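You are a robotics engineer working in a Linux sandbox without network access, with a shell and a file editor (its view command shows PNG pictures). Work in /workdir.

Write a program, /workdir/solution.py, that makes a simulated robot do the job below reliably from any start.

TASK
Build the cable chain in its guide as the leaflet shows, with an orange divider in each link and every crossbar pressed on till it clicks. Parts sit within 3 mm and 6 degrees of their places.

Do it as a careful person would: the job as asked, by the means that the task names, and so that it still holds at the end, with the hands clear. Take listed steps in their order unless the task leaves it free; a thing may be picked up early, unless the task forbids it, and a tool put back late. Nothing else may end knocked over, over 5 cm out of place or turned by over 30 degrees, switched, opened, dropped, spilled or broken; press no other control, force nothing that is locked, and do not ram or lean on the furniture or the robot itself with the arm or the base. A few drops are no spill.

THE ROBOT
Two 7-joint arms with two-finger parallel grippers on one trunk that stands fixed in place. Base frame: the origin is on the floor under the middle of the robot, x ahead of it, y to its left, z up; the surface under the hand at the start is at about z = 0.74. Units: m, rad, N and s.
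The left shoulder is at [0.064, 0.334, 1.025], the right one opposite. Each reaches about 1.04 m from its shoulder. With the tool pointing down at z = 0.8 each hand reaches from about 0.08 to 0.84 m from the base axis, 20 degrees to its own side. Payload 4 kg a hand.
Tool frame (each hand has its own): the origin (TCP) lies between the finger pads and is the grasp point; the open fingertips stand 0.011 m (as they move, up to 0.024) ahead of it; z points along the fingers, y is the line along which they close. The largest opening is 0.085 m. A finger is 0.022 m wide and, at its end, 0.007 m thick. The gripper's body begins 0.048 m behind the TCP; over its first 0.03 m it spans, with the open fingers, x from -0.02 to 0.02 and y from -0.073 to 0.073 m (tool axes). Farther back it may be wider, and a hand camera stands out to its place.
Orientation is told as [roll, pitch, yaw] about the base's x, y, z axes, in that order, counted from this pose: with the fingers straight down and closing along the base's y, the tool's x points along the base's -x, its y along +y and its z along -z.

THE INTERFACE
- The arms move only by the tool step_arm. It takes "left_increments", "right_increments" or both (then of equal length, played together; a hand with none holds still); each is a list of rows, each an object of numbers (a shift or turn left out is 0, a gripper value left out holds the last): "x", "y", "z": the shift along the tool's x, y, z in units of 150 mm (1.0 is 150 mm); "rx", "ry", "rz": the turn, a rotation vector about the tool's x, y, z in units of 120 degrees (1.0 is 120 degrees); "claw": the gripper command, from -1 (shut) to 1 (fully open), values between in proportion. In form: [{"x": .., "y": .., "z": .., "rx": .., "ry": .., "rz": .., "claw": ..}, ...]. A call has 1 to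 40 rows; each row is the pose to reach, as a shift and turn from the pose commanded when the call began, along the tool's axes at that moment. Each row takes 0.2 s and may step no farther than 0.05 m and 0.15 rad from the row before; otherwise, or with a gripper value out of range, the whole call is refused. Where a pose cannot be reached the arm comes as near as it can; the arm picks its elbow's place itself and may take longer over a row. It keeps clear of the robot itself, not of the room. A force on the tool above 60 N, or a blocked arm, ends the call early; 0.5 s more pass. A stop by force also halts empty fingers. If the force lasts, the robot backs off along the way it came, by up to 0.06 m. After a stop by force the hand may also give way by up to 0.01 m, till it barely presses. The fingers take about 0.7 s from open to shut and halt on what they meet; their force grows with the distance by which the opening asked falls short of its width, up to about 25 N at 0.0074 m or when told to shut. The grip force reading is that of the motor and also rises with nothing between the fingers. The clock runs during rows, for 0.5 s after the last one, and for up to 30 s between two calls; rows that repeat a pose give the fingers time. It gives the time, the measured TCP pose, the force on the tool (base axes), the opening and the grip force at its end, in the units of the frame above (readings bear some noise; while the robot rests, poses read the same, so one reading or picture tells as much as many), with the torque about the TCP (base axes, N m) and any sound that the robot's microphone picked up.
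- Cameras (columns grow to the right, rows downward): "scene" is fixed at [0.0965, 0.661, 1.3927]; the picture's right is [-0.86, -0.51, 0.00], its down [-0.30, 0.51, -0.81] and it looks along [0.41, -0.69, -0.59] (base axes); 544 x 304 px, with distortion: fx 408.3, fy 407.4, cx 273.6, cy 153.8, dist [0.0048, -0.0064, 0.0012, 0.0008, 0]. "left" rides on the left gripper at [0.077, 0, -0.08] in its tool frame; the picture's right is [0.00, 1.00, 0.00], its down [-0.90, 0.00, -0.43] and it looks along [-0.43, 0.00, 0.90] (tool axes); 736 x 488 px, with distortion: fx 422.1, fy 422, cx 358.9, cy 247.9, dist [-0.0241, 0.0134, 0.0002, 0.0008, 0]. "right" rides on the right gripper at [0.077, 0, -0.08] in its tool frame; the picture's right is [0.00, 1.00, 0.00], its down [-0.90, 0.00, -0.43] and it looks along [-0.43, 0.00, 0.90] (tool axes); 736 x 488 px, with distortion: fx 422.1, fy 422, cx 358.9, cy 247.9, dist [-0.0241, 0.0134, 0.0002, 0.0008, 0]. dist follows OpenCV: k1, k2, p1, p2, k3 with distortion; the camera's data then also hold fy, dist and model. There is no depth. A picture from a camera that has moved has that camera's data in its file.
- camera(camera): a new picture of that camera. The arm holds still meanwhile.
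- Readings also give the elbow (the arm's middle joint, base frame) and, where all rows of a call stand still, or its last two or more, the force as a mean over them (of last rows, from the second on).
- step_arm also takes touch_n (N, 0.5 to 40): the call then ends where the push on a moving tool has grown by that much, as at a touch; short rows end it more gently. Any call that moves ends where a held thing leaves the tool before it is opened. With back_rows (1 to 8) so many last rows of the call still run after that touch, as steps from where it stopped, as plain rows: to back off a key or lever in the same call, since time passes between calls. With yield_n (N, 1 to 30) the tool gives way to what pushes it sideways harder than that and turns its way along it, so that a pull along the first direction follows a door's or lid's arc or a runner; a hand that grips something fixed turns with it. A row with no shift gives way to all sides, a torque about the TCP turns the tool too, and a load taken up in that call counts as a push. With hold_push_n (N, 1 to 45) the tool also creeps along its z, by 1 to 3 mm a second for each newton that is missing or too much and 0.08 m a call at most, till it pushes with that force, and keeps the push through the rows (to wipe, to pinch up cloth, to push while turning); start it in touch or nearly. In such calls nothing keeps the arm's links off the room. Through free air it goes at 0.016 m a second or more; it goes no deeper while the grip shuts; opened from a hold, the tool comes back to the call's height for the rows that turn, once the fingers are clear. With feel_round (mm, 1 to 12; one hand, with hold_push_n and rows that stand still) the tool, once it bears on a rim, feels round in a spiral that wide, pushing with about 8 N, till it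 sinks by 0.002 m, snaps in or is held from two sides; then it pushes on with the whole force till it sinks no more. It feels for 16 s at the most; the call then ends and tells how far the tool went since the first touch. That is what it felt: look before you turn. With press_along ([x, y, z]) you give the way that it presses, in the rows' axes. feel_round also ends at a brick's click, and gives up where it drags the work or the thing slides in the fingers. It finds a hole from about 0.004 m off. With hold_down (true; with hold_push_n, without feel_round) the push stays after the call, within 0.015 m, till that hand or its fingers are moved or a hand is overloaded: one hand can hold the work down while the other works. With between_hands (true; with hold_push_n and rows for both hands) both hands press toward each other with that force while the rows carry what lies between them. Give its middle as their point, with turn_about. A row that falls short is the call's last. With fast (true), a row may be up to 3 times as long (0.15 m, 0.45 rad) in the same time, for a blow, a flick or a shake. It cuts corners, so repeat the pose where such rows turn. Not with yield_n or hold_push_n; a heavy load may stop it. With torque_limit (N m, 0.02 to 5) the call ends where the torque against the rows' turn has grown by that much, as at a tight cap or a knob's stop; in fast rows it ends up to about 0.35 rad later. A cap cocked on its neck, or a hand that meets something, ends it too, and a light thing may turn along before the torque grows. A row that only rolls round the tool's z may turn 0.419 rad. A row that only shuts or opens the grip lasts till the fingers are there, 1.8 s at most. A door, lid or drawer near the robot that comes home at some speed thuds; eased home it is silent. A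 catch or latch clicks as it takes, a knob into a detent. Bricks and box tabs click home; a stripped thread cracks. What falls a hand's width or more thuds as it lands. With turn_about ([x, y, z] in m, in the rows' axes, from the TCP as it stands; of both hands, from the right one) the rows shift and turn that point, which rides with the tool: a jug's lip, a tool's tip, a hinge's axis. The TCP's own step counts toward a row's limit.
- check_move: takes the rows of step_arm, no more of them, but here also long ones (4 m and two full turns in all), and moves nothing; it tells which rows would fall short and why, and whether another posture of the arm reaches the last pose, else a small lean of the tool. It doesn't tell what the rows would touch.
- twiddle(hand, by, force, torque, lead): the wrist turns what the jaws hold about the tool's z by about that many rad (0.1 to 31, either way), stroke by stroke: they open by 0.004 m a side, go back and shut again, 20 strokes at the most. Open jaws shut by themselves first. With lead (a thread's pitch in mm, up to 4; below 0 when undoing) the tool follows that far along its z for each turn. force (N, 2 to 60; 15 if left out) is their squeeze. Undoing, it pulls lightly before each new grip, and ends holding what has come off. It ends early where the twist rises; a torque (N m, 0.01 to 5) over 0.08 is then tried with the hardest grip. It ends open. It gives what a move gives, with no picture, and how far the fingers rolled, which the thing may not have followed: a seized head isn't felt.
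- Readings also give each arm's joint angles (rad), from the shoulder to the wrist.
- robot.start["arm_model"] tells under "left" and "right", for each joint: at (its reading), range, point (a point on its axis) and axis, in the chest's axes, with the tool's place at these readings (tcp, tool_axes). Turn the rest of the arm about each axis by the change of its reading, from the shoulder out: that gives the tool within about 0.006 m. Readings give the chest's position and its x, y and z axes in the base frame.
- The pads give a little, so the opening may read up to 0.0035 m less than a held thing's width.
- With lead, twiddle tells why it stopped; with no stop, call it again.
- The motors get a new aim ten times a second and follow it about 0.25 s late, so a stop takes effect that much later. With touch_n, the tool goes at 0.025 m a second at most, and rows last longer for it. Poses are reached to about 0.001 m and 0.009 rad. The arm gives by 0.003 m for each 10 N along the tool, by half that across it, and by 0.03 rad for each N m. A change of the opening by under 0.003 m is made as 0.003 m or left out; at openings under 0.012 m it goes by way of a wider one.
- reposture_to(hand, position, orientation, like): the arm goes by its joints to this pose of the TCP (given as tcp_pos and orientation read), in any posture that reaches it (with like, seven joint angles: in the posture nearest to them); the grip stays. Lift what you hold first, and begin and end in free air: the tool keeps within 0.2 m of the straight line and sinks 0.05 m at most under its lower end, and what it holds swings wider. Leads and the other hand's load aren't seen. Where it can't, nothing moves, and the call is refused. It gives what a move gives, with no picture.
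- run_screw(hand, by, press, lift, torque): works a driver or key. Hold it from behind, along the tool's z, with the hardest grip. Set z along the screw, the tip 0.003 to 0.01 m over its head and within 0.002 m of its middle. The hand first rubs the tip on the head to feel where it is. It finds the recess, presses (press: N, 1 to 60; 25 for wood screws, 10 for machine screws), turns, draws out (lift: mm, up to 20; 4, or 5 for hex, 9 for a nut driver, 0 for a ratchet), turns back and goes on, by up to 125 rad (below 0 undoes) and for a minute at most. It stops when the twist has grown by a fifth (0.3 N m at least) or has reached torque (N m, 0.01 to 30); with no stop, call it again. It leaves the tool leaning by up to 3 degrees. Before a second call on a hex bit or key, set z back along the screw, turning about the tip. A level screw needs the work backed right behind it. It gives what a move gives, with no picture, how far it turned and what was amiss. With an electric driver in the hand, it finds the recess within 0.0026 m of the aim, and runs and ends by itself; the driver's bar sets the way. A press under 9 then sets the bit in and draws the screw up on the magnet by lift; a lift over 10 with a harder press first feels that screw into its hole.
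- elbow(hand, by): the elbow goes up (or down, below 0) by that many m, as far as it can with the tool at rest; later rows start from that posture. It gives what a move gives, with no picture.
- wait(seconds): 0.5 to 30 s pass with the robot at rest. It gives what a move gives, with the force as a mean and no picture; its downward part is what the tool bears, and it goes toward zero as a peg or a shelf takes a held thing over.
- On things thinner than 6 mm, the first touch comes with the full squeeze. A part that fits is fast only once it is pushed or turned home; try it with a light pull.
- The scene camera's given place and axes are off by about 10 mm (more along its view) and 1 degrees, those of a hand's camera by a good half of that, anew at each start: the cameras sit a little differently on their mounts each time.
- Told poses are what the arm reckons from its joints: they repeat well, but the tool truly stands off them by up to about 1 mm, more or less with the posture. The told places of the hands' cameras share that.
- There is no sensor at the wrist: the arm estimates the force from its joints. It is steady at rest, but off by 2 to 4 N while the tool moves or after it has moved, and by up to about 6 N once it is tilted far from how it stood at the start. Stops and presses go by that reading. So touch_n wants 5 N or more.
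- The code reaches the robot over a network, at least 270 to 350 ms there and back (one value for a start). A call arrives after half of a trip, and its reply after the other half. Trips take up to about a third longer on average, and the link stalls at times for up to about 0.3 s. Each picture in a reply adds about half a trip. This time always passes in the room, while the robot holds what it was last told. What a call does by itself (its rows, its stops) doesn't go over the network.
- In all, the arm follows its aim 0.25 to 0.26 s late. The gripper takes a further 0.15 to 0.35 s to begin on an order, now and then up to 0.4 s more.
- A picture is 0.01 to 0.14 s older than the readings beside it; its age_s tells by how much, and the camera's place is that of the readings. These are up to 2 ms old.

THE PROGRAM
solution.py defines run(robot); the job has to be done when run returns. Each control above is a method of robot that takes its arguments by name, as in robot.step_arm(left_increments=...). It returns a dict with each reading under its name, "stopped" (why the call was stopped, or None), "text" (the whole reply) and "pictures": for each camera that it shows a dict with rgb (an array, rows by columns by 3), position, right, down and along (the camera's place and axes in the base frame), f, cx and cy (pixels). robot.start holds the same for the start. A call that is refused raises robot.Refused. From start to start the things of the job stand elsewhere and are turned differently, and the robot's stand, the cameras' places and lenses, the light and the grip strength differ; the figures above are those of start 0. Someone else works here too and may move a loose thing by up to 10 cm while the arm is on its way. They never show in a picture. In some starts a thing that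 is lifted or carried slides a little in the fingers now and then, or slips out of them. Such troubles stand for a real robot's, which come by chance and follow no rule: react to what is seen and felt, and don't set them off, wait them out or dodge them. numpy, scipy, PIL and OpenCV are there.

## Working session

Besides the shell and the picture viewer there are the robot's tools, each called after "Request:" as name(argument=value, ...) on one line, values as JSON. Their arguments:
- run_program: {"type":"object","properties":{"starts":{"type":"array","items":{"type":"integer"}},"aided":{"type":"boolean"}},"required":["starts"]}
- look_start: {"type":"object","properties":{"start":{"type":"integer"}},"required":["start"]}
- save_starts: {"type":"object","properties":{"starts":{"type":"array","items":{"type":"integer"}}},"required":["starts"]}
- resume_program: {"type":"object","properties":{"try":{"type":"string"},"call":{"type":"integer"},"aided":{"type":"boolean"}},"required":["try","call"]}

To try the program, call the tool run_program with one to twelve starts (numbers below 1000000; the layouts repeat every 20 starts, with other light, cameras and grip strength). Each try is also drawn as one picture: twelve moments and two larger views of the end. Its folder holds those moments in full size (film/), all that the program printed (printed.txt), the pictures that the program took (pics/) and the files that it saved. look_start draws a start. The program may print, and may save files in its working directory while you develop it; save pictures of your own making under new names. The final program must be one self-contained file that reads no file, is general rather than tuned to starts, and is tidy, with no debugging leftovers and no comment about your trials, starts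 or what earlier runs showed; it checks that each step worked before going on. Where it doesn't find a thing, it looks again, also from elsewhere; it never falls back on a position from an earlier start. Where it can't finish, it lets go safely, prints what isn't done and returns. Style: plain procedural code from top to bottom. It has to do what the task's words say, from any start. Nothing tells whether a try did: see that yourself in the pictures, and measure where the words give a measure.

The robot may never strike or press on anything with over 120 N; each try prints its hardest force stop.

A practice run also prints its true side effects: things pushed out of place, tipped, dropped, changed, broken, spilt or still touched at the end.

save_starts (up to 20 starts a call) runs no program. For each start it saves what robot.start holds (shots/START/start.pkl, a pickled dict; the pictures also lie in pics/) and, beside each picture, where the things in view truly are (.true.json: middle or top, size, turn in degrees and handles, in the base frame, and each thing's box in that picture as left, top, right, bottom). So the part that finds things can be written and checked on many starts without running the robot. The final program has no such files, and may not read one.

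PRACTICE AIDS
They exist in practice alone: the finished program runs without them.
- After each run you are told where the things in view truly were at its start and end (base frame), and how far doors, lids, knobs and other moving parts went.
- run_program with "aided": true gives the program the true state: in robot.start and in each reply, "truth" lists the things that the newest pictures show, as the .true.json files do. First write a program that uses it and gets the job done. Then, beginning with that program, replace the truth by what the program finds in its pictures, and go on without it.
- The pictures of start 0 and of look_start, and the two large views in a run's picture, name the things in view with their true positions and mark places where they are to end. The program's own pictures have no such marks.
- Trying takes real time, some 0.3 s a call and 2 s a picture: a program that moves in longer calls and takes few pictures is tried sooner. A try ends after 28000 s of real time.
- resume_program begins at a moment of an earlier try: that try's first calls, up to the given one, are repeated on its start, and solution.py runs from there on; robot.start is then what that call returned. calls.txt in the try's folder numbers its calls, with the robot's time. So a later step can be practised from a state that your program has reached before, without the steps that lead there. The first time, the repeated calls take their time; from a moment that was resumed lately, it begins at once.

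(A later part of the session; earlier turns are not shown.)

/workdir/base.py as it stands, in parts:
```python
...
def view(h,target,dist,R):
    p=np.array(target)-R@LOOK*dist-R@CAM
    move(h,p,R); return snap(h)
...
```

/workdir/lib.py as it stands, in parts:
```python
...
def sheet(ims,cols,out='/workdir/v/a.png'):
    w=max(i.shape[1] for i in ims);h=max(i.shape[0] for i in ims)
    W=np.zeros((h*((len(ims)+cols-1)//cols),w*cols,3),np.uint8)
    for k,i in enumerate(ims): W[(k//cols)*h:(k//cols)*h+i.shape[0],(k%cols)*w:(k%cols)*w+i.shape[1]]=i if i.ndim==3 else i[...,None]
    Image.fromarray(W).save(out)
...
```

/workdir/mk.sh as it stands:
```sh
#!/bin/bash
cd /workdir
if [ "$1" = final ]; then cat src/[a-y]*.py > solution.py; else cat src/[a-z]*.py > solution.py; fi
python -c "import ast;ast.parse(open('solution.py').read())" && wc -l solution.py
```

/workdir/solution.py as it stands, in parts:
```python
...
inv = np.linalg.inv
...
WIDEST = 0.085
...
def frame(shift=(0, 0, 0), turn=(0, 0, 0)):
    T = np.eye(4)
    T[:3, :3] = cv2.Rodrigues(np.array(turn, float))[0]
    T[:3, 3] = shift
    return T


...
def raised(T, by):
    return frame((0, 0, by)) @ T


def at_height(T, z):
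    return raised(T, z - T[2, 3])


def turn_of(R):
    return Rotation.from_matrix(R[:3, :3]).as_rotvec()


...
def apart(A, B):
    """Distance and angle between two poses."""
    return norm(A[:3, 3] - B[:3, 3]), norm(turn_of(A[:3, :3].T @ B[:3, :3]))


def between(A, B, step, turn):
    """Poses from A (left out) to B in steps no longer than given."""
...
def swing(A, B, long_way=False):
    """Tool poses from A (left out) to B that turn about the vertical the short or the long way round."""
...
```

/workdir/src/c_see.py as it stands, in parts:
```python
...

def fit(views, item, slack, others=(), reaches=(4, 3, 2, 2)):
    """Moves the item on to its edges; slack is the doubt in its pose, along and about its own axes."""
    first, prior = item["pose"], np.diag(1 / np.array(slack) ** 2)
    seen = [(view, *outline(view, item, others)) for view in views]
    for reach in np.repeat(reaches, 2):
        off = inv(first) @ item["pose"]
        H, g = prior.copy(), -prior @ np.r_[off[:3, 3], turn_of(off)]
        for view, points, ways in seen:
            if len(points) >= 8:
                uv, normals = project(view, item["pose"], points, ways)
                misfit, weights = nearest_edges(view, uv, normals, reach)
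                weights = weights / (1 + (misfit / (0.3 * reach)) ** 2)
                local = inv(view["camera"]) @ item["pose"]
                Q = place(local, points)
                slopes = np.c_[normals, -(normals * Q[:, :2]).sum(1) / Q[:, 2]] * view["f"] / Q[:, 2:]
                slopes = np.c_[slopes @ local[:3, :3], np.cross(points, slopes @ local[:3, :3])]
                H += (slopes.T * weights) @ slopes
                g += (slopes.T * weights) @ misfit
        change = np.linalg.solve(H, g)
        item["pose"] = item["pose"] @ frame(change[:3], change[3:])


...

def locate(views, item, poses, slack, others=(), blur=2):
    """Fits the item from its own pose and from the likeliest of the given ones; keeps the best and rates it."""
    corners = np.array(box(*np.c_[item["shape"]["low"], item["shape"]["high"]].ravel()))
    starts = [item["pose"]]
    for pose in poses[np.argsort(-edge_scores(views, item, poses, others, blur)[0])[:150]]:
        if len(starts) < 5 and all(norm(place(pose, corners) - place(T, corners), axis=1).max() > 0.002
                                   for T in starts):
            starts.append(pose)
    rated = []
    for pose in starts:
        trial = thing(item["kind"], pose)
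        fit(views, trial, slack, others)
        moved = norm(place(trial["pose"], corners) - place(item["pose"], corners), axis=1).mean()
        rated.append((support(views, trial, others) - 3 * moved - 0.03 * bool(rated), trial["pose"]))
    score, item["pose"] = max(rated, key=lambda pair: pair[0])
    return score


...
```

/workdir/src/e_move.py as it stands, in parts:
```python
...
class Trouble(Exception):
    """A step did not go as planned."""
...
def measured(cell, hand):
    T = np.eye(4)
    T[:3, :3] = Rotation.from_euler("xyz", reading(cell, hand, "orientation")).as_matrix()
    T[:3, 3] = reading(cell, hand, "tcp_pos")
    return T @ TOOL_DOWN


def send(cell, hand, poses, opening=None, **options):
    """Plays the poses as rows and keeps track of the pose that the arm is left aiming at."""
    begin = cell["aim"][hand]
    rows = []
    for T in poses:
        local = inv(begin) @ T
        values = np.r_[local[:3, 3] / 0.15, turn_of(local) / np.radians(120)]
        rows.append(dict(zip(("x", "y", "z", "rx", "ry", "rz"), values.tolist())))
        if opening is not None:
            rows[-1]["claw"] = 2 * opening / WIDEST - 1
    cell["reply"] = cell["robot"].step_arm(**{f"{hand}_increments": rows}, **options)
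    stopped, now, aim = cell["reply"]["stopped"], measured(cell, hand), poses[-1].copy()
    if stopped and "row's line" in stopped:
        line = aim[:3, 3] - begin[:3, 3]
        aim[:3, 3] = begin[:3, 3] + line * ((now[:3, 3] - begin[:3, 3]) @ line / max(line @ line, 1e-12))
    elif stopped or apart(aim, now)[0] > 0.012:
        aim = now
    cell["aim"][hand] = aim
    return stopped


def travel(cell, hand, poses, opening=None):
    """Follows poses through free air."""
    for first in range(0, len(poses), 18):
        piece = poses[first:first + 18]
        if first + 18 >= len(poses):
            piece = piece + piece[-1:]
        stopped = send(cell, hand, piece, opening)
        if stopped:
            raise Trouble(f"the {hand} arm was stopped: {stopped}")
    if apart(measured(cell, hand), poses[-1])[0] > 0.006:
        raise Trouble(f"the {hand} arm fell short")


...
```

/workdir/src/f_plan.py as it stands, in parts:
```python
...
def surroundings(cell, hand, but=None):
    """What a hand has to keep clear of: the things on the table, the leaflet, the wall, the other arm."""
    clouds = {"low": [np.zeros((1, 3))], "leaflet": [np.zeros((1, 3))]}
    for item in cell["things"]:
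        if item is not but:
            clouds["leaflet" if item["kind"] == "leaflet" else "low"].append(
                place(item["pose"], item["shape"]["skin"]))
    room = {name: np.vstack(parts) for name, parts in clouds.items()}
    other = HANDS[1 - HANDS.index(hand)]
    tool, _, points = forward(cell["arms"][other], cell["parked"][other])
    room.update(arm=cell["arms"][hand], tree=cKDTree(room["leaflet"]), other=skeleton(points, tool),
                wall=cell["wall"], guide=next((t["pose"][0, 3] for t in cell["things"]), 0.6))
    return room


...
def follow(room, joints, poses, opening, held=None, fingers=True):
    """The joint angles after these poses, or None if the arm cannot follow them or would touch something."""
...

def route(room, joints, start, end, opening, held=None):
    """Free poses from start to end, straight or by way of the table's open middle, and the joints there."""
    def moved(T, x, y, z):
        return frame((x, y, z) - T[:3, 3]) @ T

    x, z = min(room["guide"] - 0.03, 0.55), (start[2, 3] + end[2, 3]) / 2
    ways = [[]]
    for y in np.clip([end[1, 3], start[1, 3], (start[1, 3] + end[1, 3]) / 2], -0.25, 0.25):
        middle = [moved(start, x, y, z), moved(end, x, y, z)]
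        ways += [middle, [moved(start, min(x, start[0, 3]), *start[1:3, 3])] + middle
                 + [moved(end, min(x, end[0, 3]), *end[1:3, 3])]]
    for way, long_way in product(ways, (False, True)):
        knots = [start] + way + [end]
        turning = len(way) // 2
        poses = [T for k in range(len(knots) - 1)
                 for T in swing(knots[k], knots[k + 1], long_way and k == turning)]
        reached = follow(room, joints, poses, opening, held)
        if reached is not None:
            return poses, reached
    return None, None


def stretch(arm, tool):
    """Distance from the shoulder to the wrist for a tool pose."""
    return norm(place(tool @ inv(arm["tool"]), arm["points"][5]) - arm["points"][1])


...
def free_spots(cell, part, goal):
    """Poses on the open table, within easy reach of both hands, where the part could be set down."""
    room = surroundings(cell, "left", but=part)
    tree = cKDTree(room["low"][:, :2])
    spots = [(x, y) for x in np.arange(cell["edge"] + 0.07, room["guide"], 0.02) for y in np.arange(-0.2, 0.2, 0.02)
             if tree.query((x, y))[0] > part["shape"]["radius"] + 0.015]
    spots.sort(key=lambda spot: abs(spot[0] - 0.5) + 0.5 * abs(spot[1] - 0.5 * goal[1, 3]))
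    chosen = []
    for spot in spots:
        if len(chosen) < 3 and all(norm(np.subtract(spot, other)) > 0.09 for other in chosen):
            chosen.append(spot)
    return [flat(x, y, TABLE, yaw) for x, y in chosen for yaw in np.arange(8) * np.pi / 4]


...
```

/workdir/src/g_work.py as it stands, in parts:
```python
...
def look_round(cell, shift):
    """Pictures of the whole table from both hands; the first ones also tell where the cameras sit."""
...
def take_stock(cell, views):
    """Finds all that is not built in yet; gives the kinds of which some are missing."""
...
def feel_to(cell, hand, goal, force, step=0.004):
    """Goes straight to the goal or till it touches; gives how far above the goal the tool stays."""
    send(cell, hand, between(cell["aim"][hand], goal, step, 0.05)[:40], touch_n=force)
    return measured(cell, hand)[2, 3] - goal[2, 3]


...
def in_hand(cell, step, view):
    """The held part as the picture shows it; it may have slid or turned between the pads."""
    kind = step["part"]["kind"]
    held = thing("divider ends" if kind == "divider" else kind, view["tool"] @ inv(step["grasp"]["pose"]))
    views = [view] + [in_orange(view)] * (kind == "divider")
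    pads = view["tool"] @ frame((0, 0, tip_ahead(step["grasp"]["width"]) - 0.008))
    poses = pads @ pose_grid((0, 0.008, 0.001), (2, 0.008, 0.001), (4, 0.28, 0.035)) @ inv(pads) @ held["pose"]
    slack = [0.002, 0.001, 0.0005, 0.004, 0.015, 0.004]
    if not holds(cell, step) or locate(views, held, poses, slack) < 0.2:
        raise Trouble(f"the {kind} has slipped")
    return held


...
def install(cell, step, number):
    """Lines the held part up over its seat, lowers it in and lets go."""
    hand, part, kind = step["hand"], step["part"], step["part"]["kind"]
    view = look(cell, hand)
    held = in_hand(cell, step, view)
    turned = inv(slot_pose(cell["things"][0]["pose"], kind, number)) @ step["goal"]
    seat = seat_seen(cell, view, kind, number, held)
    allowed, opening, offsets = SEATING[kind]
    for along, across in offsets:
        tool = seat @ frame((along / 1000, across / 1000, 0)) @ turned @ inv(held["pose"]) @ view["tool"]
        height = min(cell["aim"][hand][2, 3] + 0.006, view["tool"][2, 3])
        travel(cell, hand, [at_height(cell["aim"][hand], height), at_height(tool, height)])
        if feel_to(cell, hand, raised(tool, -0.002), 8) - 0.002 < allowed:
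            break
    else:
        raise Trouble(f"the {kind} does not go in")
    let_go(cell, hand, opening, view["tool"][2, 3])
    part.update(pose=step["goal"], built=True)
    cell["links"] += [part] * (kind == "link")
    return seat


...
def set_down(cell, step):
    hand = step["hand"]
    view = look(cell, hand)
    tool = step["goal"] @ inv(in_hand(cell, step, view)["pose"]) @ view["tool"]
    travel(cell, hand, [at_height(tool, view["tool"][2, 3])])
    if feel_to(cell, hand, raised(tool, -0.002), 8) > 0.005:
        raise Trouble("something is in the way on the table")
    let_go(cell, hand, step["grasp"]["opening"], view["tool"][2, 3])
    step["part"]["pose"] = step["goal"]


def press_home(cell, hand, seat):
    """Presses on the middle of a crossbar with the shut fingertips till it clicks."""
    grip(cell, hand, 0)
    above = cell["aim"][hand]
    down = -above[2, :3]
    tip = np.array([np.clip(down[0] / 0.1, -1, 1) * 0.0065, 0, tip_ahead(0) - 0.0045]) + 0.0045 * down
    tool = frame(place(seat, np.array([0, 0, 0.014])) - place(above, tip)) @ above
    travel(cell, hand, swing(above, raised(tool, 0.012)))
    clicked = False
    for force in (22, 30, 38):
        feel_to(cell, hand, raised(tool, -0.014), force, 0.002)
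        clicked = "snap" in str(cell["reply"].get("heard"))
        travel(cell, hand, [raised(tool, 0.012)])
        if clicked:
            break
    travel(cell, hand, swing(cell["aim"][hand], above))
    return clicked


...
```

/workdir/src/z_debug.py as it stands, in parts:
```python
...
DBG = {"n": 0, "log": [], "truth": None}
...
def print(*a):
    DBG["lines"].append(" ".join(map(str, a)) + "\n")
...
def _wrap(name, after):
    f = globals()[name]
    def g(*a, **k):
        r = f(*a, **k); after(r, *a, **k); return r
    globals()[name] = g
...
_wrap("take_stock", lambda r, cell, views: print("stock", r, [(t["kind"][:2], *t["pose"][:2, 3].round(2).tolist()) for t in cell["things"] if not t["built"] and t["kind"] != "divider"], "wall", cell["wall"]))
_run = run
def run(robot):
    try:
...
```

View /workdir/runs/013_start0/film.png

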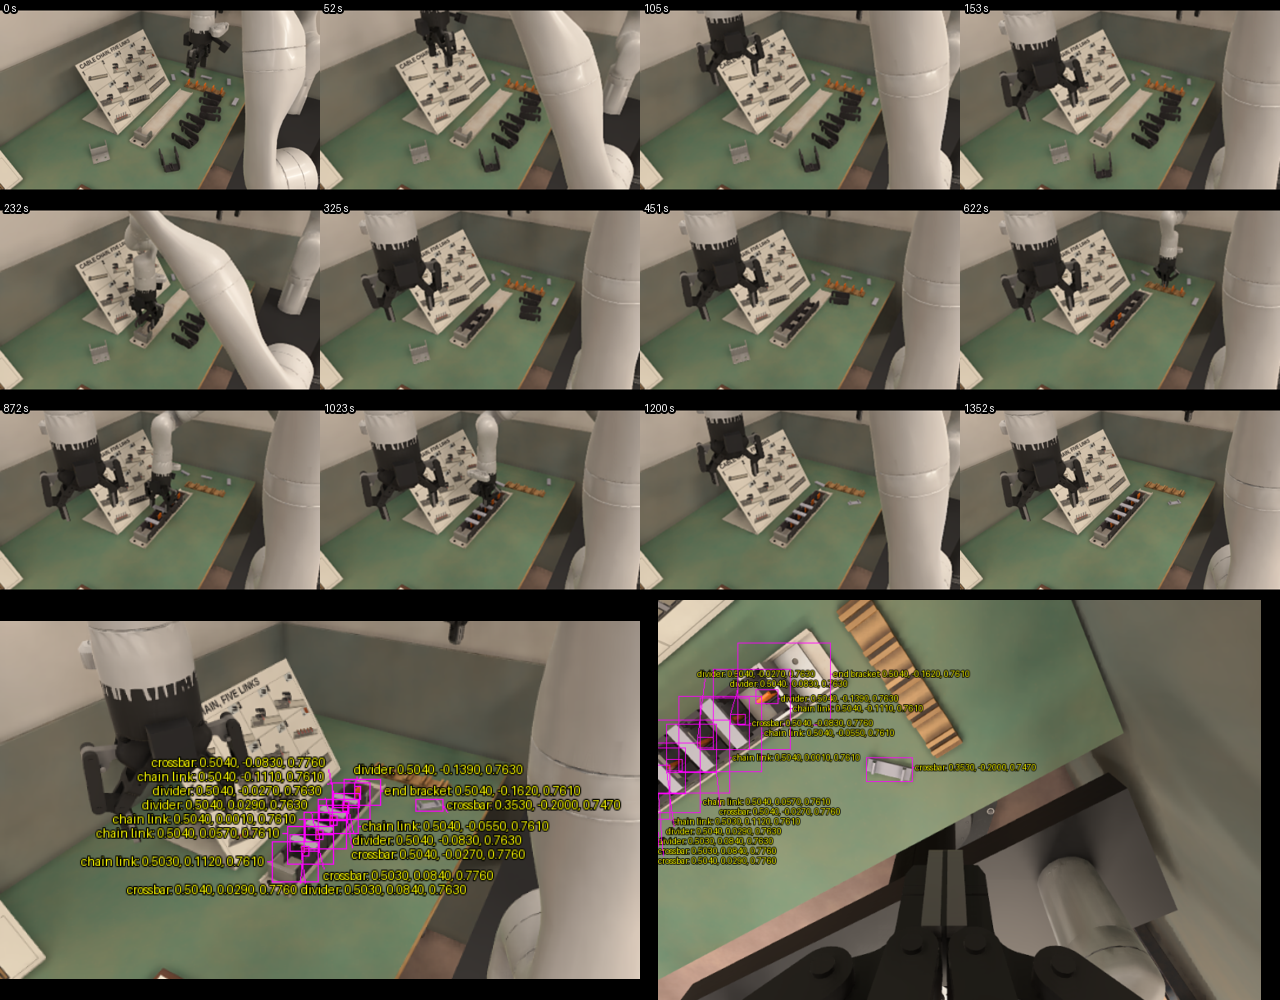

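```bash
cd /workdir && grep -B7 -A3 "fell short" runs/013_start12/full.txt runs/013_start6/full.txt -h | cut -c1-130 | head -60; tail -22 runs/013_start8/full.txt | head -12| cut -c1-150; grep -h -A2 "held" runs/013_start{6,8,12}/full.txt | grep -c "short 3[3-6]"; grep -h "held \[" runs/013_start{6,12}/full.txt | cut -c1-70
```

```text
== t479 crossbar at [ 0.7  -0.25] right lean 7 building True
  #34 spot True [-0.51 -0.67  0.02] 0.81
   feel 8 short -0.0 off [-0.11 -0.02] F [0.7, 0.0, -1.0]  
  #35 held [-0.23 -0.02  0.48 -0.03 -0.29  0.08] 0.64 0.0581
   seat [ 0.69  0.07  0.92 -0.   -0.    0.  ]
   feel 8 short 3.6 off [0.12 0.32] F [-0.7, -1.8, 3.5]  
   feel 22 short 14.0 off [1.03 0.77] F [-3.9, -5.0, 18.4]  snap
crossbar 1: the right arm fell short
stock [] [('le', 0.68, 0.06), ('ra', 0.54, -0.28), ('cr', 0.59, -0.35), ('cr', 0.5, -0.41), ('cr', 0.42, -0.38), ('cr', 0.79, -0.3
== t583 crossbar at [ 0.59 -0.35] right lean -0 building True
  #47 spot True [-0.48 -0.49  0.14] 0.79
   feel 8 short -0.3 off [-0.2   0.02] F [1.3, -0.5, -0.7]  
  #48 held [-0.31  0.06  0.51  0.05 -0.05  0.11] 0.64 0.0581
   seat [ 0.51  1.34  0.75 -0.   -0.    0.  ]
   feel 8 short 3.0 off [0.27 0.08] F [0.0, -2.2, 2.7]  
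   feel 22 short 13.7 off [0.62 0.75] F [-3.5, -5.1, 18.6]  snap
crossbar 2: the right arm fell short
stock [] [('le', 0.68, 0.06), ('ra', 0.54, -0.28), ('cr', 0.5, -0.41), ('cr', 0.42, -0.38), ('cr', 0.79, -0.35)] wall -0.485000000
== t711 crossbar at [ 0.42 -0.38] right lean -0 building True
  #60 spot True [ 0.66  0.03 -0.02] 0.78
   feel 8 short -0.4 off [-0.31 -0.27] F [1.3, 0.4, -0.5]  
  #61 held [ 0.67  0.03  0.55 -0.06 -0.2   0.01] 0.64 0.0581
   seat [ 1.05  1.14  1.31 -0.   -0.    0.  ]
   feel 8 short 2.6 off [0.3  0.64] F [1.3, -0.6, 3.4]  
   feel 22 short 13.1 off [0.63 0.11] F [-3.2, -4.0, 18.8]  snap
crossbar 3: the right arm fell short
stock [] [('le', 0.68, 0.06), ('ra', 0.54, -0.28), ('cr', 0.5, -0.41), ('cr', 0.79, -0.35)] wall -0.48500000000000354
== t823 crossbar at [ 0.5  -0.41] right lean -21 building True
  #73 spot True [-0.14 -0.76 -0.1 ] 0.81
--
== t490 crossbar at [ 0.63 -0.16] right lean 0 building True
  #34 spot True [ 0.21 -1.13  0.05] 0.78
   feel 8 short -0.6 off [-0.29 -0.22] F [-0.3, 0.2, 1.3]  
  #35 held [ 1.46 -0.1   0.6  -0.02 -0.37 -0.03] 0.55 0.058
   seat [ 0.21  1.04  1.56  0.   -0.   -0.  ]
   feel 8 short 2.6 off [0.32 0.74] F [0.2, -1.9, 5.5]  
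   feel 22 short 13.2 off [ 0.32 -0.16] F [-5.1, -3.9, 18.3]  snap
crossbar 1: the right arm fell short
stock [] [('le', 0.69, 0.0), ('ra', 0.54, -0.34), ('cr', 0.56, -0.49), ('cr', 0.49, -0.42), ('cr', 0.35, -0.34), ('cr', 0.65, -0.4
== t594 crossbar at [ 0.35 -0.34] right lean 0 building True
  #47 spot True [ 0.32 -1.08  0.22] 0.79
   seat [ 0.53  0.42  0.02  0.   -0.   -0.  ]
   feel 8 short 0.9 off [0.26 0.09] F [-2.7, 1.2, 2.7]  
== t586 divider at [ 0.66 -0.32] right lean -0 building True
  #44 spot True [-0.27  0.04 -0.07] 0.74
   feel 8 short 0.0 off [ 0.06 -0.21] F [-1.0, -1.7, 0.8]  
  #45 held [-0.42 -0.01 -0.11 -0.   -0.06 -0.06] 0.65 0.0041
   seat [ 0.78 -0.15 -0.24  0.   -0.   -0.  ]
   feel 8 short 1.4 off [0.26 0.19] F [-1.3, 0.3, 2.6]  
== t620 crossbar at [ 0.76 -0.32] right lean 14 building True
  #46 spot True [-0.28 -0.45 -0.24] 0.9
   feel 8 short -0.5 off [-0.32  0.06] F [0.4, 0.4, 2.3]  
  #47 held [-3.41  0.11 -1.15 -0.05 17.19 -0.15] 0.76 0.058
2
  #13 held [ 0.41 -0.13 -0.58 -0.1  -0.16 -0.07] 0.63 0.058
  #15 held [ 0.22 -0.09 -0.04 -0.05 -0.12  0.16] 0.62 0.058
  #17 held [ 0.26  0.02  1.37 -0.04  0.22  0.05] 0.57 0.058
  #19 held [ 0.36  0.01  0.94  0.03  0.27 -0.16] 0.59 0.058
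  #21 held [-1.16  0.03  0.85  0.07  0.36 -0.01] 0.58 0.058
  #23 held [ 0.56 -0.03 -0.58  0.11  0.28 -0.14] 0.6 0.058
  #25 held [-0.26  0.05 -0.08 -0.01 -0.35 -0.09] 0.74 0.0039
  #27 held [-1.41  0.06 -0.37 -0.   -0.1  -0.05] 0.76 0.0039
  #29 held [-0.28  0.07 -0.08 -0.   -0.1  -0.12] 0.73 0.0039
  #31 held [-0.64 -0.04 -0.25 -0.   -0.11 -0.06] 0.61 0.0039
  #33 held [ 0.12  0.35 -0.12 -0.01 -0.33 -0.14] 0.72 0.0039
  #35 held [ 1.46 -0.1   0.6  -0.02 -0.37 -0.03] 0.55 0.058
  #48 held [ 0.3  -0.06  0.32 -0.02  0.26 -0.01] 0.6 0.058
  #50 held [0.62 0.01 0.56 0.03 0.24 0.05] 0.67 0.058
  #52 held [0.25 0.02 0.81 0.21 0.52 0.27] 0.68 0.058
  #54 held [-0.07 -0.22 -0.4  -0.07  1.36  0.02] 0.45 0.058
  #13 held [-0.11  0.12 -0.32  0.23 -0.02  0.21] 0.61 0.0581
  #15 held [ 0.31  0.1   0.31  0.19 -0.16  0.13] 0.58 0.0581
  #17 held [-0.45 -0.04  0.64 -0.14 -0.14 -0.01] 0.58 0.0581
  #19 held [0.04 0.06 0.6  0.21 0.14 0.06] 0.59 0.0581
  #21 held [-0.7  -0.06  0.43 -0.09  0.32 -0.09] 0.58 0.0581
  #23 held [-0.88  0.06 -0.55  0.1   0.24  0.05] 0.58 0.0581
  #25 held [ 0.36  0.32  0.12 -0.01 -0.58 -0.08] 0.57 0.0042
  #27 held [-0.36  0.07  0.38  0.    0.28 -0.06] 0.68 0.0042
  #29 held [-0.57  0.18 -0.05  0.01  0.43 -0.06] 0.64 0.0042
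  #31 held [ 1.15  0.05  0.26 -0.    0.02  0.03] 0.63 0.0042
  #33 held [ 1.    0.33  0.15 -0.01 -0.19 -0.06] 0.63 0.0042
  #35 held [-0.23 -0.02  0.48 -0.03 -0.29  0.08] 0.64 0.0581
  #48 held [-0.31  0.06  0.51  0.05 -0.05  0.11] 0.64 0.0581
  #61 held [ 0.67  0.03  0.55 -0.06 -0.2   0.01] 0.64 0.0581
  #74 held [ 0.43  0.08  0.76 -0.11 -0.85 -0.07] 0.59 0.0581
  #76 held [ 0.03  1.51  0.21  6.01  0.03 -0.01] 0.84 0.0179
  #78 held [ 0.7   0.05  0.4   0.17 -0.46  0.26] 0.6 0.0581
```

```bash
cd /workdir && python - <<'EOF'
p='/workdir/src/e_move.py'; s=open(p).read()
s=s.replace("    elif stopped or apart(aim, now)[0] > 0.012:\n","    elif stopped:\n")
s=s.replace('''    if apart(measured(cell, hand), poses[-1])[0] > 0.006:
        raise''','''    if apart(measured(cell, hand), poses[-1])[0] > 0.008:
        cell["aim"][hand] = measured(cell, hand)
        raise''')
open(p,'w').write(s)

p='/workdir/src/c_see.py'; s=open(p).read()
s=s.replace('''def fit(views, item, slack, others=(), reaches=(4, 3, 2, 2)):
    """Moves the item on to its edges; slack is the doubt in its pose, along and about its own axes."""
    first, prior = item["pose"], np.diag(1 / np.array(slack) ** 2)
''','''def fit(views, item, slack, others=(), reaches=(4, 3, 2, 2), axes=None):
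    """Moves the item on to its edges; slack is the doubt in its pose, along and about the axes (or its own)."""
    first = item["pose"]
    T = np.eye(4) if axes is None else inv(axes) @ first
    twist = np.block([[T[:3, :3], np.cross(T[:3, 3], T[:3, :3].T).T], [np.zeros((3, 3)), T[:3, :3]]])
    prior = twist.T @ np.diag(1 / np.array(slack) ** 2) @ twist
''')
s=s.replace("def locate(views, item, poses, slack, others=(), blur=2):","def locate(views, item, poses, slack, others=(), blur=2, axes=None):")
s=s.replace("        fit(views, trial, slack, others)\n        moved","        fit(views, trial, slack, others, axes=axes)\n        moved")
open(p,'w').write(s)

p='/workdir/src/f_plan.py'; s=open(p).read()
old=s[s.index("def route("):s.index("def stretch(")]
s=s.replace(old,'''def exposure(room, poses, held):
    """How much of a carry leads over other things, the chain or the table's edge, where a fall does harm."""
    spots = np.array([(tool @ held[1])[:2, 3] for tool in poses])
    near = np.clip((held[0]["radius"] + 0.03 - room["plan"].query(spots)[0]) / 0.03, 0, 1)
    chain = np.clip((0.07 - np.abs(spots[:, 0] - room["guide"])) / 0.03, 0, 1) * near
    return (0.15 + near + 2 * chain + 5 * (spots[:, 0] < room["edge"] + 0.07)).sum()


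def route(room, joints, start, end, opening, held=None):
    """Free poses from start to end, straight or by way of the open table, and the joints there."""
    def moved(T, x, y, z):
        return frame((x, y, z) - T[:3, 3]) @ T

    (x0, y0, z0), (x1, y1, z1) = start[:3, 3], end[:3, 3]
    x, z = min(room["guide"] - 0.03, 0.55), (z0 + z1) / 2
    ways = [[]]
    for y in np.clip([y1, y0, (y0 + y1) / 2], -0.25, 0.25):
        middle = [moved(start, x, y, z), moved(end, x, y, z)]
        ways += [middle, [moved(start, min(x, x0), y0, z0)] + middle + [moved(end, min(x, x1), y1, z1)]]
    if held:
        lane = min(x1, room["guide"] - 0.095)
        exits = [(x0 + 0.07 * np.cos(a), y0 + 0.07 * np.sin(a)) for a in np.arange(8) * np.pi / 4]
        ways += [[moved(start, *spot, z0), moved(end, lane, y1, z1)]
                 for spot in exits + [(lane, y0), (lane, y1), (lane, max(y0, -0.2)), (lane, min(y0, 0.2))]]
    paths = []
    for way, long_way in product(ways, (False, True)):
        knots = [start] + way + [end]
        paths.append([T for k in range(len(knots) - 1)
                      for T in swing(knots[k], knots[k + 1], long_way and k == len(way) // 2)])
    for poses in sorted(paths, key=lambda path: exposure(room, path, held)) if held else paths:
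        reached = follow(room, joints, poses, opening, held)
        if reached is not None:
            return poses, reached
    return None, None


''')
s=s.replace('''                wall=cell["wall"], guide=''','''                plan=cKDTree(room["low"][:, :2]), edge=cell["edge"],
                wall=cell["wall"], guide=''')
s=s.replace('''    tree = cKDTree(room["low"][:, :2])
''','').replace('if tree.query((x, y))[0] >','if room["plan"].query((x, y))[0] >')
open(p,'w').write(s)

p='/workdir/src/g_work.py'; s=open(p).read()
s=s.replace("locate(views, held, poses, slack) < 0.2","locate(views, held, poses, slack, axes=pads) < 0.2")
s=s.replace('''        travel(cell, hand, [at_height(cell["aim"][hand], height), at_height(tool, height)])
''','''        clear = at_height(cell["aim"][hand], height)
        travel(cell, hand, [clear] + swing(clear, at_height(tool, height)))
''')
s=s.replace('''travel(cell, hand, [at_height(tool, view["tool"][2, 3])])''','''travel(cell, hand, swing(cell["aim"][hand], at_height(tool, view["tool"][2, 3])))''')
s=s.replace('''        feel_to(cell, hand, raised(tool, -0.014), force, 0.002)
        clicked = "snap" in str(cell["reply"].get("heard"))
        travel(cell, hand, [raised(tool, 0.012)])
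''','''        feel_to(cell, hand, raised(tool, -0.03), force, 0.002)
        clicked = "snap" in str(cell["reply"].get("heard"))
        travel(cell, hand, between(cell["aim"][hand], raised(tool, 0.012), 0.015, 1))
''')
open(p,'w').write(s)

p='/workdir/src/z_debug.py'; s=open(p).read()
s=s.replace('''_run = run
''','''DROP = {}
DBG["rng"] = np.random.default_rng(int(time.time()))
_travel = travel
def travel(cell, hand, poses, opening=None):
    step = DBG.get("step")
    if step and poses is step["carry"] and DBG["rng"].random() < DROP.get(step["part"]["kind"], 0) * (0.3 if DBG.get("dropped") else 1):
        k = int(DBG["rng"].integers(0, len(poses)))
        DBG["dropped"] = True
        if k > 8: _travel(cell, hand, poses[:k - 8])
        part = poses[max(0, k - 8):k + 2]
        begin, rows = cell["aim"][hand], []
        for i, T in enumerate(part):
            local = inv(begin) @ T
            rows.append(dict(zip(("x", "y", "z", "rx", "ry", "rz"), np.r_[local[:3, 3] / 0.15, turn_of(local) / np.radians(120)].tolist())))
            if i >= len(part) - 4: rows[-1]["claw"] = 2 * (step["grasp"]["width"] + 0.02) / WIDEST - 1
        cell["reply"] = cell["robot"].step_arm(**{f"{hand}_increments": rows}); cell["aim"][hand] = part[-1]
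        raise Trouble(f"TEST DROP at row {k}/{len(poses)} {part[-1][:2, 3]}")
    return _travel(cell, hand, poses, opening)
_wrap("plan_step", lambda r, *a: DBG.update(step=r))
_wrap("install", lambda r, *a: DBG.update(dropped=False))
_run = run
''')
open(p,'w').write(s)
EOF
./mk.sh; cat >> solution.py <<'EOF'
DROP = {"link": 0.8, "end bracket": 1, "divider": 4, "crossbar": 4}
def survey(cell):
    if cell["things"] and DBG.get("step") and DBG["step"]["part"]["kind"] in ("divider", "crossbar"):
        DBG["k"] = DBG.get("k", 0) + 1
        cell["things"] = [t for t in cell["things"] if t is not DBG["step"]["part"]]
        if DBG["k"] in (2, 5, 7, 10): look_round(cell, 0); print("SURVEY ends at", DBG["n"])
        return
    take_stock(cell, look_round(cell, 0)); print("SURVEY ends at", DBG["n"])
_build_in = build_in
def build_in(cell, kind, number):
    try: _build_in(cell, kind, number)
    except Trouble as t:
        if kind in ("link", "end bracket"): raise
EOF
```

```text
1302 solution.py
```

Request:
run_program(starts=[46,52,55,51], aided=true)

```text
start 46: the program ran to its end; ended at 1060 s after 459 calls; force stops 0; side effects: none; picture: runs/014_start46/film.png
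truly, at the start (base frame, m): chain link middle [0.415, 0.139, 0.757], turned -36.0 degrees; divider middle [0.463, -0.346, 0.763], turned -82.0 degrees; chain link middle [0.443, 0.27, 0.757], turned 107.0 degrees; divider middle [0.505, -0.34, 0.763], turned -82.0 degrees; chain link middle [0.419, -0.027, 0.757], turned 124.0 degrees; divider middle [0.547, -0.334, 0.763], turned -82.0 degrees; chain link middle [0.463, -0.162, 0.757], turned 91.0 degrees; divider middle [0.588, -0.329, 0.763], turned -82.0 degrees; chain link middle [0.363, -0.257, 0.757], turned -162.0 degrees; divider middle [0.63, -0.323, 0.763], turned -82.0 degrees; end bracket middle [0.62, 0.245, 0.757], turned 35.0 degrees; crossbar middle [0.348, -0.342, 0.747], turned -55.0 degrees; crossbar middle [0.495, -0.417, 0.747], turned -122.0 degrees; crossbar middle [0.654, -0.415, 0.747], turned 142.0 degrees; crossbar middle [0.557, -0.484, 0.747], turned -112.0 degrees; crossbar middle [0.633, -0.158, 0.747], turned 92.0 degrees
truly, at the end (base frame, m): chain link middle [0.426, 0.168, 0.757], turned -76.0 degrees; divider middle [0.463, -0.346, 0.763], turned -82.0 degrees; chain link middle [0.533, 0.025, 0.766], turned 100.0 degrees; divider middle [0.505, -0.34, 0.763], turned -82.0 degrees; chain link middle [0.419, -0.027, 0.757], turned 124.0 degrees; divider middle [0.547, -0.334, 0.763], turned -82.0 degrees; chain link middle [0.463, -0.162, 0.757], turned 91.0 degrees; divider middle [0.588, -0.329, 0.763], turned -82.0 degrees; chain link middle [0.363, -0.257, 0.757], turned -162.0 degrees; divider middle [0.63, -0.323, 0.763], turned -82.0 degrees; end bracket middle [0.62, 0.245, 0.757], turned 35.0 degrees; crossbar middle [0.348, -0.342, 0.747], turned -55.0 degrees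; crossbar middle [0.495, -0.417, 0.747], turned -122.0 degrees; crossbar middle [0.654, -0.415, 0.747], turned 142.0 degrees; crossbar middle [0.557, -0.484, 0.747], turned -112.0 degrees; crossbar middle [0.633, -0.158, 0.747], turned 92.0 degrees
es not go in
SURVEY ends at 48
link 1: the link does not go in
SURVEY ends at 61
link 1: TEST DROP at row 3/12 [0.4  0.14]
SURVEY ends at 73
link 1: the link does not go in
SURVEY ends at 86
link 1: TEST DROP at row 3/7 [0.5 0.1]
SURVEY ends at 98
link 1: the link does not go in
SURVEY ends at 111

    ~~~~^^^^^^^
  File "solution.py", line 1219, in run
    build_in(cell, kind, number)
    ~~~~~~~~^^^^^^^^^^^^^^^^^^^^
  File "solution.py", line 1313, in build_in
    try: _build_in(cell, kind, number)
         ~~~~~~~~~^^^^^^^^^^^^^^^^^^^^
  File "solution.py", line 1205, in build_in
    raise Trouble(f"{kind} {number} could not be built in")
<run_path>.Trouble: link 1 could not be built in

start 52: the program ran to its end; ended at 1605 s after 660 calls; force stops 0; side effects: none; picture: runs/014_start52/film.png
truly, at the start (base frame, m): chain link middle [0.442, 0.212, 0.757], turned -23.0 degrees; divider middle [0.454, -0.28, 0.763], turned -90.0 degrees; chain link middle [0.415, 0.068, 0.757], turned 8.0 degrees; divider middle [0.496, -0.28, 0.763], turned -90.0 degrees; chain link middle [0.486, -0.025, 0.757], turned -171.0 degrees; divider middle [0.538, -0.28, 0.763], turned -90.0 degrees; chain link middle [0.458, -0.11, 0.757], turned 5.0 degrees; divider middle [0.58, -0.28, 0.763], turned -90.0 degrees; chain link middle [0.422, -0.207, 0.757], turned -173.0 degrees; divider middle [0.622, -0.28, 0.763], turned -90.0 degrees; end bracket middle [0.57, 0.278, 0.757], turned -116.0 degrees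; crossbar middle [0.59, -0.354, 0.747], turned 150.0 degrees; crossbar middle [0.423, -0.383, 0.747], turned -161.0 degrees; crossbar middle [0.791, -0.349, 0.747], turned -89.0 degrees; crossbar middle [0.698, -0.25, 0.747], turned 157.0 degrees; crossbar middle [0.5, -0.405, 0.747], turned 151.0 degrees
truly, at the end (base frame, m): chain link middle [0.603, 0.112, 0.761], turned -90.0 degrees; divider middle [0.477, -0.082, 0.755], turned -90.0 degrees; chain link middle [0.604, 0.056, 0.761], turned -90.0 degrees; divider middle [0.545, -0.197, 0.742], turned 63.0 degrees; chain link middle [0.604, 0.0, 0.761], turned -90.0 degrees; divider middle [0.479, -0.244, 0.742], turned -90.0 degrees; chain link middle [0.604, -0.055, 0.761], turned -90.0 degrees; divider middle [0.53, 0.01, 0.742], turned -107.0 degrees; chain link middle [0.604, -0.111, 0.761], turned -90.0 degrees; divider middle [0.529, -0.07, 0.742], turned -85.0 degrees; end bracket middle [0.604, -0.162, 0.761], turned -90.0 degrees; crossbar middle [0.535, -0.212, 0.749], turned -121.0 degrees; crossbar middle [0.545, 0.065, 0.749], turned -31.0 degrees; crossbar middle [0.752, -0.348, 0.747], turned -88.0 degrees; crossbar middle [0.551, -0.163, 0.749], turned -9.0 degrees; crossbar middle [0.507, 0.079, 0.747], turned -91.0 degrees
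truly, parts that move: brown mailer right inner wall turns from 90 (shut) to 0 (open) degrees: 0 at the start, 0 to 0 on the way, 0 at the end

SURVEY ends at 91
end bracket 1: TEST DROP at row 7/16 [0.51 0.01]
SURVEY ends at 105
end bracket 1: TEST DROP at row 0/13 [0.44 0.14]
SURVEY ends at 117
divider 1: TEST DROP at row 1/13 [ 0.49 -0.19]
divider 1: TEST DROP at row 2/13 [ 0.5  -0.14]
SURVEY ends at 132
divider 1: TEST DROP at row 6/13 [0.5  0.01]
divider 1: TEST DROP at row 8/15 [0.51 0.01]
divider 1: TEST DROP at row 10/14 [0.54 0.08]
SURVEY ends at 146
crossbar 1: TEST DROP at row 8/23 [ 0.51 -0.11]
crossbar 1: TEST DROP at row 11/44 [ 0.51 -0.24]
SURVEY ends at 159
crossbar 1: TEST DROP at row 14/16 [0.6  0.08]
crossbar 1: TEST DROP at row 19/20 [0.6  0.08]
crossbar 1: TEST DROP at row 0/19 [ 0.71 -0.35]
SURVEY ends at 173

start 55: the program ran to its end; ended at 955 s after 399 calls; force stops 0; side effects: none; picture: runs/014_start55/film.png
truly, at the start (base frame, m): chain link middle [0.43, 0.183, 0.757], turned -157.0 degrees; divider middle [0.451, -0.319, 0.763], turned -91.0 degrees; chain link middle [0.414, 0.081, 0.757], turned -173.0 degrees; divider middle [0.493, -0.319, 0.763], turned -91.0 degrees; chain link middle [0.48, -0.022, 0.757], turned -170.0 degrees; divider middle [0.535, -0.32, 0.763], turned -91.0 degrees; chain link middle [0.479, -0.124, 0.757], turned 6.0 degrees; divider middle [0.577, -0.32, 0.763], turned -91.0 degrees; chain link middle [0.438, -0.225, 0.757], turned -168.0 degrees; divider middle [0.619, -0.321, 0.763], turned -91.0 degrees; end bracket middle [0.494, 0.337, 0.757], turned 46.0 degrees; crossbar middle [0.673, -0.255, 0.747], turned 105.0 degrees; crossbar middle [0.491, -0.42, 0.747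], turned -136.0 degrees; crossbar middle [0.604, -0.396, 0.747], turned 104.0 degrees; crossbar middle [0.396, -0.403, 0.747], turned -100.0 degrees; crossbar middle [0.676, -0.141, 0.747], turned -78.0 degrees
truly, at the end (base frame, m): chain link middle [0.603, 0.113, 0.761], turned -90.0 degrees; divider middle [0.451, -0.319, 0.763], turned -91.0 degrees; chain link middle [0.603, 0.057, 0.761], turned -90.0 degrees; divider middle [0.493, -0.319, 0.763], turned -91.0 degrees; chain link middle [0.604, 0.001, 0.761], turned -90.0 degrees; divider middle [0.535, -0.32, 0.763], turned -91.0 degrees; chain link middle [0.604, -0.055, 0.761], turned -90.0 degrees; divider middle [0.577, -0.32, 0.763], turned -91.0 degrees; chain link middle [0.533, -0.098, 0.757], turned -86.0 degrees; divider middle [0.619, -0.321, 0.763], turned -91.0 degrees; end bracket middle [0.494, 0.337, 0.757], turned 46.0 degrees; crossbar middle [0.673, -0.255, 0.747], turned 105.0 degrees; crossbar middle [0.604, -0.396, 0.747], turned 104.0 degrees; crossbar middle [0.396, -0.403, 0.747], turned -100.0 degrees; crossbar middle [0.676, -0.141, 0.747], turned -78.0 degrees; oak sample middle [0.458, 0.44, 0.748], turned -4.0 degrees
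 37
link 2: TEST DROP at row 0/2 [0.6  0.06]
SURVEY ends at 49
link 2: the link does not go in
SURVEY ends at 62
link 3: TEST DROP at row 12/16 [0.54 0.01]
SURVEY ends at 76
link 5: TEST DROP at row 14/15 [ 0.6  -0.11]
SURVEY ends at 92
link 5: TEST DROP at row 0/3 [ 0.57 -0.1 ]
SURVEY ends at 104
run
    _run(robot)
    ~~~~^^^^^^^
  File "solution.py", line 1219, in run
    build_in(cell, kind, number)
    ~~~~~~~~^^^^^^^^^^^^^^^^^^^^
  File "solution.py", line 1313, in build_in
    try: _build_in(cell, kind, number)
         ~~~~~~~~~^^^^^^^^^^^^^^^^^^^^
  File "solution.py", line 1187, in build_in
    raise Trouble(f"no {kind} can be reached")
<run_path>.Trouble: no link can be reached

start 51: the program ran to its end; ended at 973 s after 386 calls; force stops 0; side effects: none; picture: runs/014_start51/film.png
truly, at the start (base frame, m): chain link middle [0.446, 0.135, 0.757], turned 143.0 degrees; divider middle [0.413, -0.333, 0.763], turned -82.0 degrees; chain link middle [0.528, 0.272, 0.757], turned 33.0 degrees; divider middle [0.454, -0.327, 0.763], turned -82.0 degrees; chain link middle [0.452, -0.079, 0.757], turned -73.0 degrees; divider middle [0.496, -0.322, 0.763], turned -82.0 degrees; chain link middle [0.401, -0.19, 0.757], turned 4.0 degrees; divider middle [0.537, -0.316, 0.763], turned -82.0 degrees; chain link middle [0.45, 0.028, 0.757], turned 180.0 degrees; divider middle [0.579, -0.311, 0.763], turned -82.0 degrees; end bracket middle [0.4, 0.268, 0.757], turned -116.0 degrees; crossbar middle [0.38, -0.47, 0.747], turned 157.0 degrees; crossbar middle [0.331, -0.416, 0.747], turned -174.0 degrees; crossbar middle [0.395, -0.256, 0.747], turned 89.0 degrees; crossbar middle [0.673, -0.241, 0.747], turned 26.0 degrees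; crossbar middle [0.486, -0.465, 0.747], turned -62.0 degrees
truly, at the end (base frame, m): chain link middle [0.484, 0.003, 0.769], turned -70.0 degrees; divider middle [0.413, -0.333, 0.763], turned -82.0 degrees; chain link middle [0.553, 0.062, 0.761], turned -90.0 degrees; divider middle [0.454, -0.327, 0.763], turned -82.0 degrees; chain link middle [0.452, -0.083, 0.757], turned -75.0 degrees; divider middle [0.496, -0.322, 0.763], turned -82.0 degrees; chain link middle [0.401, -0.19, 0.757], turned 4.0 degrees; chain link middle [0.448, 0.049, 0.758], turned -159.0 degrees; end bracket middle [0.4, 0.268, 0.757], turned -116.0 degrees; crossbar middle [0.38, -0.47, 0.747], turned 157.0 degrees; crossbar middle [0.331, -0.416, 0.747], turned -174.0 degrees; crossbar middle [0.395, -0.256, 0.747], turned 89.0 degrees; oak sample middle [0.408, 0.39, 0.748], turned -4.0 degrees; brown mailer right inner wall middle [0.448, 0.494, 0.741], turned to 0.0 degrees (shut 90.0, open 0.0); divider rest middle [0.496, -0.322, 0.748], turned -82.0 degrees; brown mailer right wall top middle [0.448, 0.527, 0.741], turned to 0.0 degrees (shut 90.0, open 0.0)
truly, parts that move: brown mailer right inner wall turns from 90 (shut) to 0 (open) degrees: 0 at the start, 0 to 0 on the way, 0 at the end; brown mailer right wall top turns from 90 (shut) to 0 (open) degrees: 0 at the start, 0 to 0 on the way, 0 at the end
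 something on the way down to the link
SURVEY ends at 85
link 2: the fingers met something on the way down to the link
SURVEY ends at 97
link 2: the fingers met something on the way down to the link
SURVEY ends at 109
link 2: the fingers met something on the way down to the link
SURVEY ends at 121

    ~~~~^^^^^^^
  File "solution.py", line 1219, in run
    build_in(cell, kind, number)
    ~~~~~~~~^^^^^^^^^^^^^^^^^^^^
  File "solution.py", line 1313, in build_in
    try: _build_in(cell, kind, number)
         ~~~~~~~~~^^^^^^^^^^^^^^^^^^^^
  File "solution.py", line 1205, in build_in
    raise Trouble(f"{kind} {number} could not be built in")
<run_path>.Trouble: link 2 could not be built in
```

```bash
cd /workdir; python - <<'EOF'
from lib import *
ims=[]
for s in (46,52,55,51):
    F=sorted(glob.glob(f'runs/014_start{s}/film/*.png')); im=np.array(Image.open(F[-1]).convert('RGB')); ims.append(cv2.resize(im,(640,360),interpolation=cv2.INTER_AREA)); print(im.shape)
def load(s): return {d['n']:d for d in pickle.load(open(f'runs/014_start{s}/log.pkl','rb'))}
ims=[]
for s,n in ((46,104),(52,166),(55,97),(51,114)):
    L=load(s); ims.append(L[n]['pic']['rgb'][::-1,::-1][40:440,48:688])
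sheet(ims,2)
EOF
for s in 46 51 55; do echo; grep "TEST\|^link\|stock\|held.*left" runs/014_start$s/full.txt | cut -c1-150 | head -12; done
```

```text
(400, 640, 3)
(400, 640, 3)
(400, 640, 3)
(400, 640, 3)

stock [] [('le', 0.69, 0.0), ('ra', 0.55, -0.33), ('li', 0.36, -0.26), ('li', 0.42, -0.03), ('li', 0.46, -0.16), ('li', 0.44, 0.27), ('li', 0.41, 0.14
link 1: TEST DROP at row 4/30 [0.49 0.28]
stock [] [('le', 0.69, 0.0), ('ra', 0.55, -0.33), ('li', 0.42, -0.03), ('li', 0.36, -0.26), ('li', 0.46, -0.16), ('li', 0.41, 0.14), ('li', 0.49, 0.31
link 1: TEST DROP at row 22/29 [0.46 0.09]
stock ['link'] [('le', 0.69, 0.0), ('ra', 0.55, -0.33), ('li', 0.36, -0.26), ('li', 0.42, -0.03), ('li', 0.46, -0.16), ('li', 0.41, 0.14), ('en', 0.62
link 1: the link does not go in
stock ['link'] [('le', 0.69, 0.0), ('ra', 0.55, -0.33), ('li', 0.36, -0.26), ('li', 0.42, -0.03), ('li', 0.46, -0.16), ('li', 0.42, 0.14), ('en', 0.62
link 1: the link does not go in
stock ['link'] [('le', 0.69, 0.0), ('ra', 0.55, -0.33), ('li', 0.36, -0.26), ('li', 0.42, -0.03), ('li', 0.46, -0.16), ('li', 0.42, 0.14), ('en', 0.62
link 1: TEST DROP at row 3/12 [0.4  0.14]
stock ['link'] [('le', 0.69, 0.0), ('ra', 0.55, -0.33), ('li', 0.36, -0.26), ('li', 0.42, -0.03), ('li', 0.46, -0.16), ('li', 0.35, 0.2), ('en', 0.62,
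link 1: the link does not go in

stock [] [('le', 0.69, 0.04), ('ra', 0.5, -0.32), ('li', 0.4, -0.19), ('li', 0.45, 0.03), ('li', 0.44, 0.14), ('li', 0.53, 0.27), ('li', 0.45, -0.08),
link 1: TEST DROP at row 15/22 [0.52 0.25]
stock [] [('le', 0.69, 0.04), ('ra', 0.5, -0.32), ('li', 0.4, -0.19), ('li', 0.45, 0.03), ('li', 0.51, 0.25), ('li', 0.44, 0.14), ('li', 0.45, -0.08),
link 2: TEST DROP at row 34/35 [0.55 0.01]
stock ['link'] [('le', 0.69, 0.04), ('ra', 0.5, -0.32), ('li', 0.4, -0.19), ('li', 0.45, -0.08), ('li', 0.45, 0.03), ('en', 0.4, 0.27), ('cr', 0.38, -
link 2: TEST DROP at row 8/17 [0.44 0.03]
stock ['link'] [('le', 0.69, 0.04), ('ra', 0.5, -0.32), ('li', 0.4, -0.19), ('li', 0.45, -0.08), ('li', 0.45, 0.05), ('en', 0.4, 0.27), ('cr', 0.38, -
link 2: the fingers met something on the way down to the link
stock ['link'] [('le', 0.69, 0.04), ('ra', 0.5, -0.32), ('li', 0.4, -0.19), ('li', 0.45, -0.08), ('li', 0.45, 0.05), ('en', 0.4, 0.27), ('cr', 0.38, -
link 2: the fingers met something on the way down to the link
stock ['link'] [('le', 0.69, 0.04), ('ra', 0.5, -0.32), ('li', 0.4, -0.19), ('li', 0.45, -0.08), ('li', 0.45, 0.05), ('en', 0.4, 0.27), ('cr', 0.38, -
link 2: the fingers met something on the way down to the link

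stock [] [('le', 0.77, -0.02), ('ra', 0.54, -0.32), ('li', 0.43, 0.18), ('li', 0.48, -0.02), ('li', 0.41, 0.08), ('li', 0.48, -0.12), ('li', 0.44, -0.
link 1: TEST DROP at row 9/14 [0.51 0.12]
stock [] [('le', 0.77, -0.02), ('ra', 0.54, -0.32), ('li', 0.48, -0.02), ('li', 0.48, -0.12), ('li', 0.41, 0.08), ('li', 0.48, 0.17), ('li', 0.44, -0.
link 2: TEST DROP at row 15/16 [0.6  0.06]
stock [] [('le', 0.77, -0.02), ('ra', 0.54, -0.32), ('li', 0.48, -0.12), ('li', 0.48, -0.02), ('li', 0.44, -0.22), ('li', 0.53, 0.07), ('en', 0.49, 0.
link 2: TEST DROP at row 0/2 [0.6  0.06]
stock ['link'] [('le', 0.77, -0.02), ('ra', 0.54, -0.32), ('li', 0.48, -0.12), ('li', 0.48, -0.02), ('li', 0.44, -0.22), ('en', 0.49, 0.34), ('cr', 0.
link 2: the link does not go in
stock [] [('le', 0.77, -0.02), ('ra', 0.54, -0.32), ('li', 0.48, -0.02), ('li', 0.48, -0.12), ('li', 0.52, 0.11), ('li', 0.44, -0.22), ('en', 0.49, 0.
link 3: TEST DROP at row 12/16 [0.54 0.01]
stock [] [('le', 0.77, -0.02), ('ra', 0.54, -0.32), ('li', 0.48, -0.12), ('li', 0.49, 0.01), ('li', 0.44, -0.22), ('en', 0.49, 0.34), ('cr', 0.67, -0.
link 5: TEST DROP at row 14/15 [ 0.6  -0.11]
```

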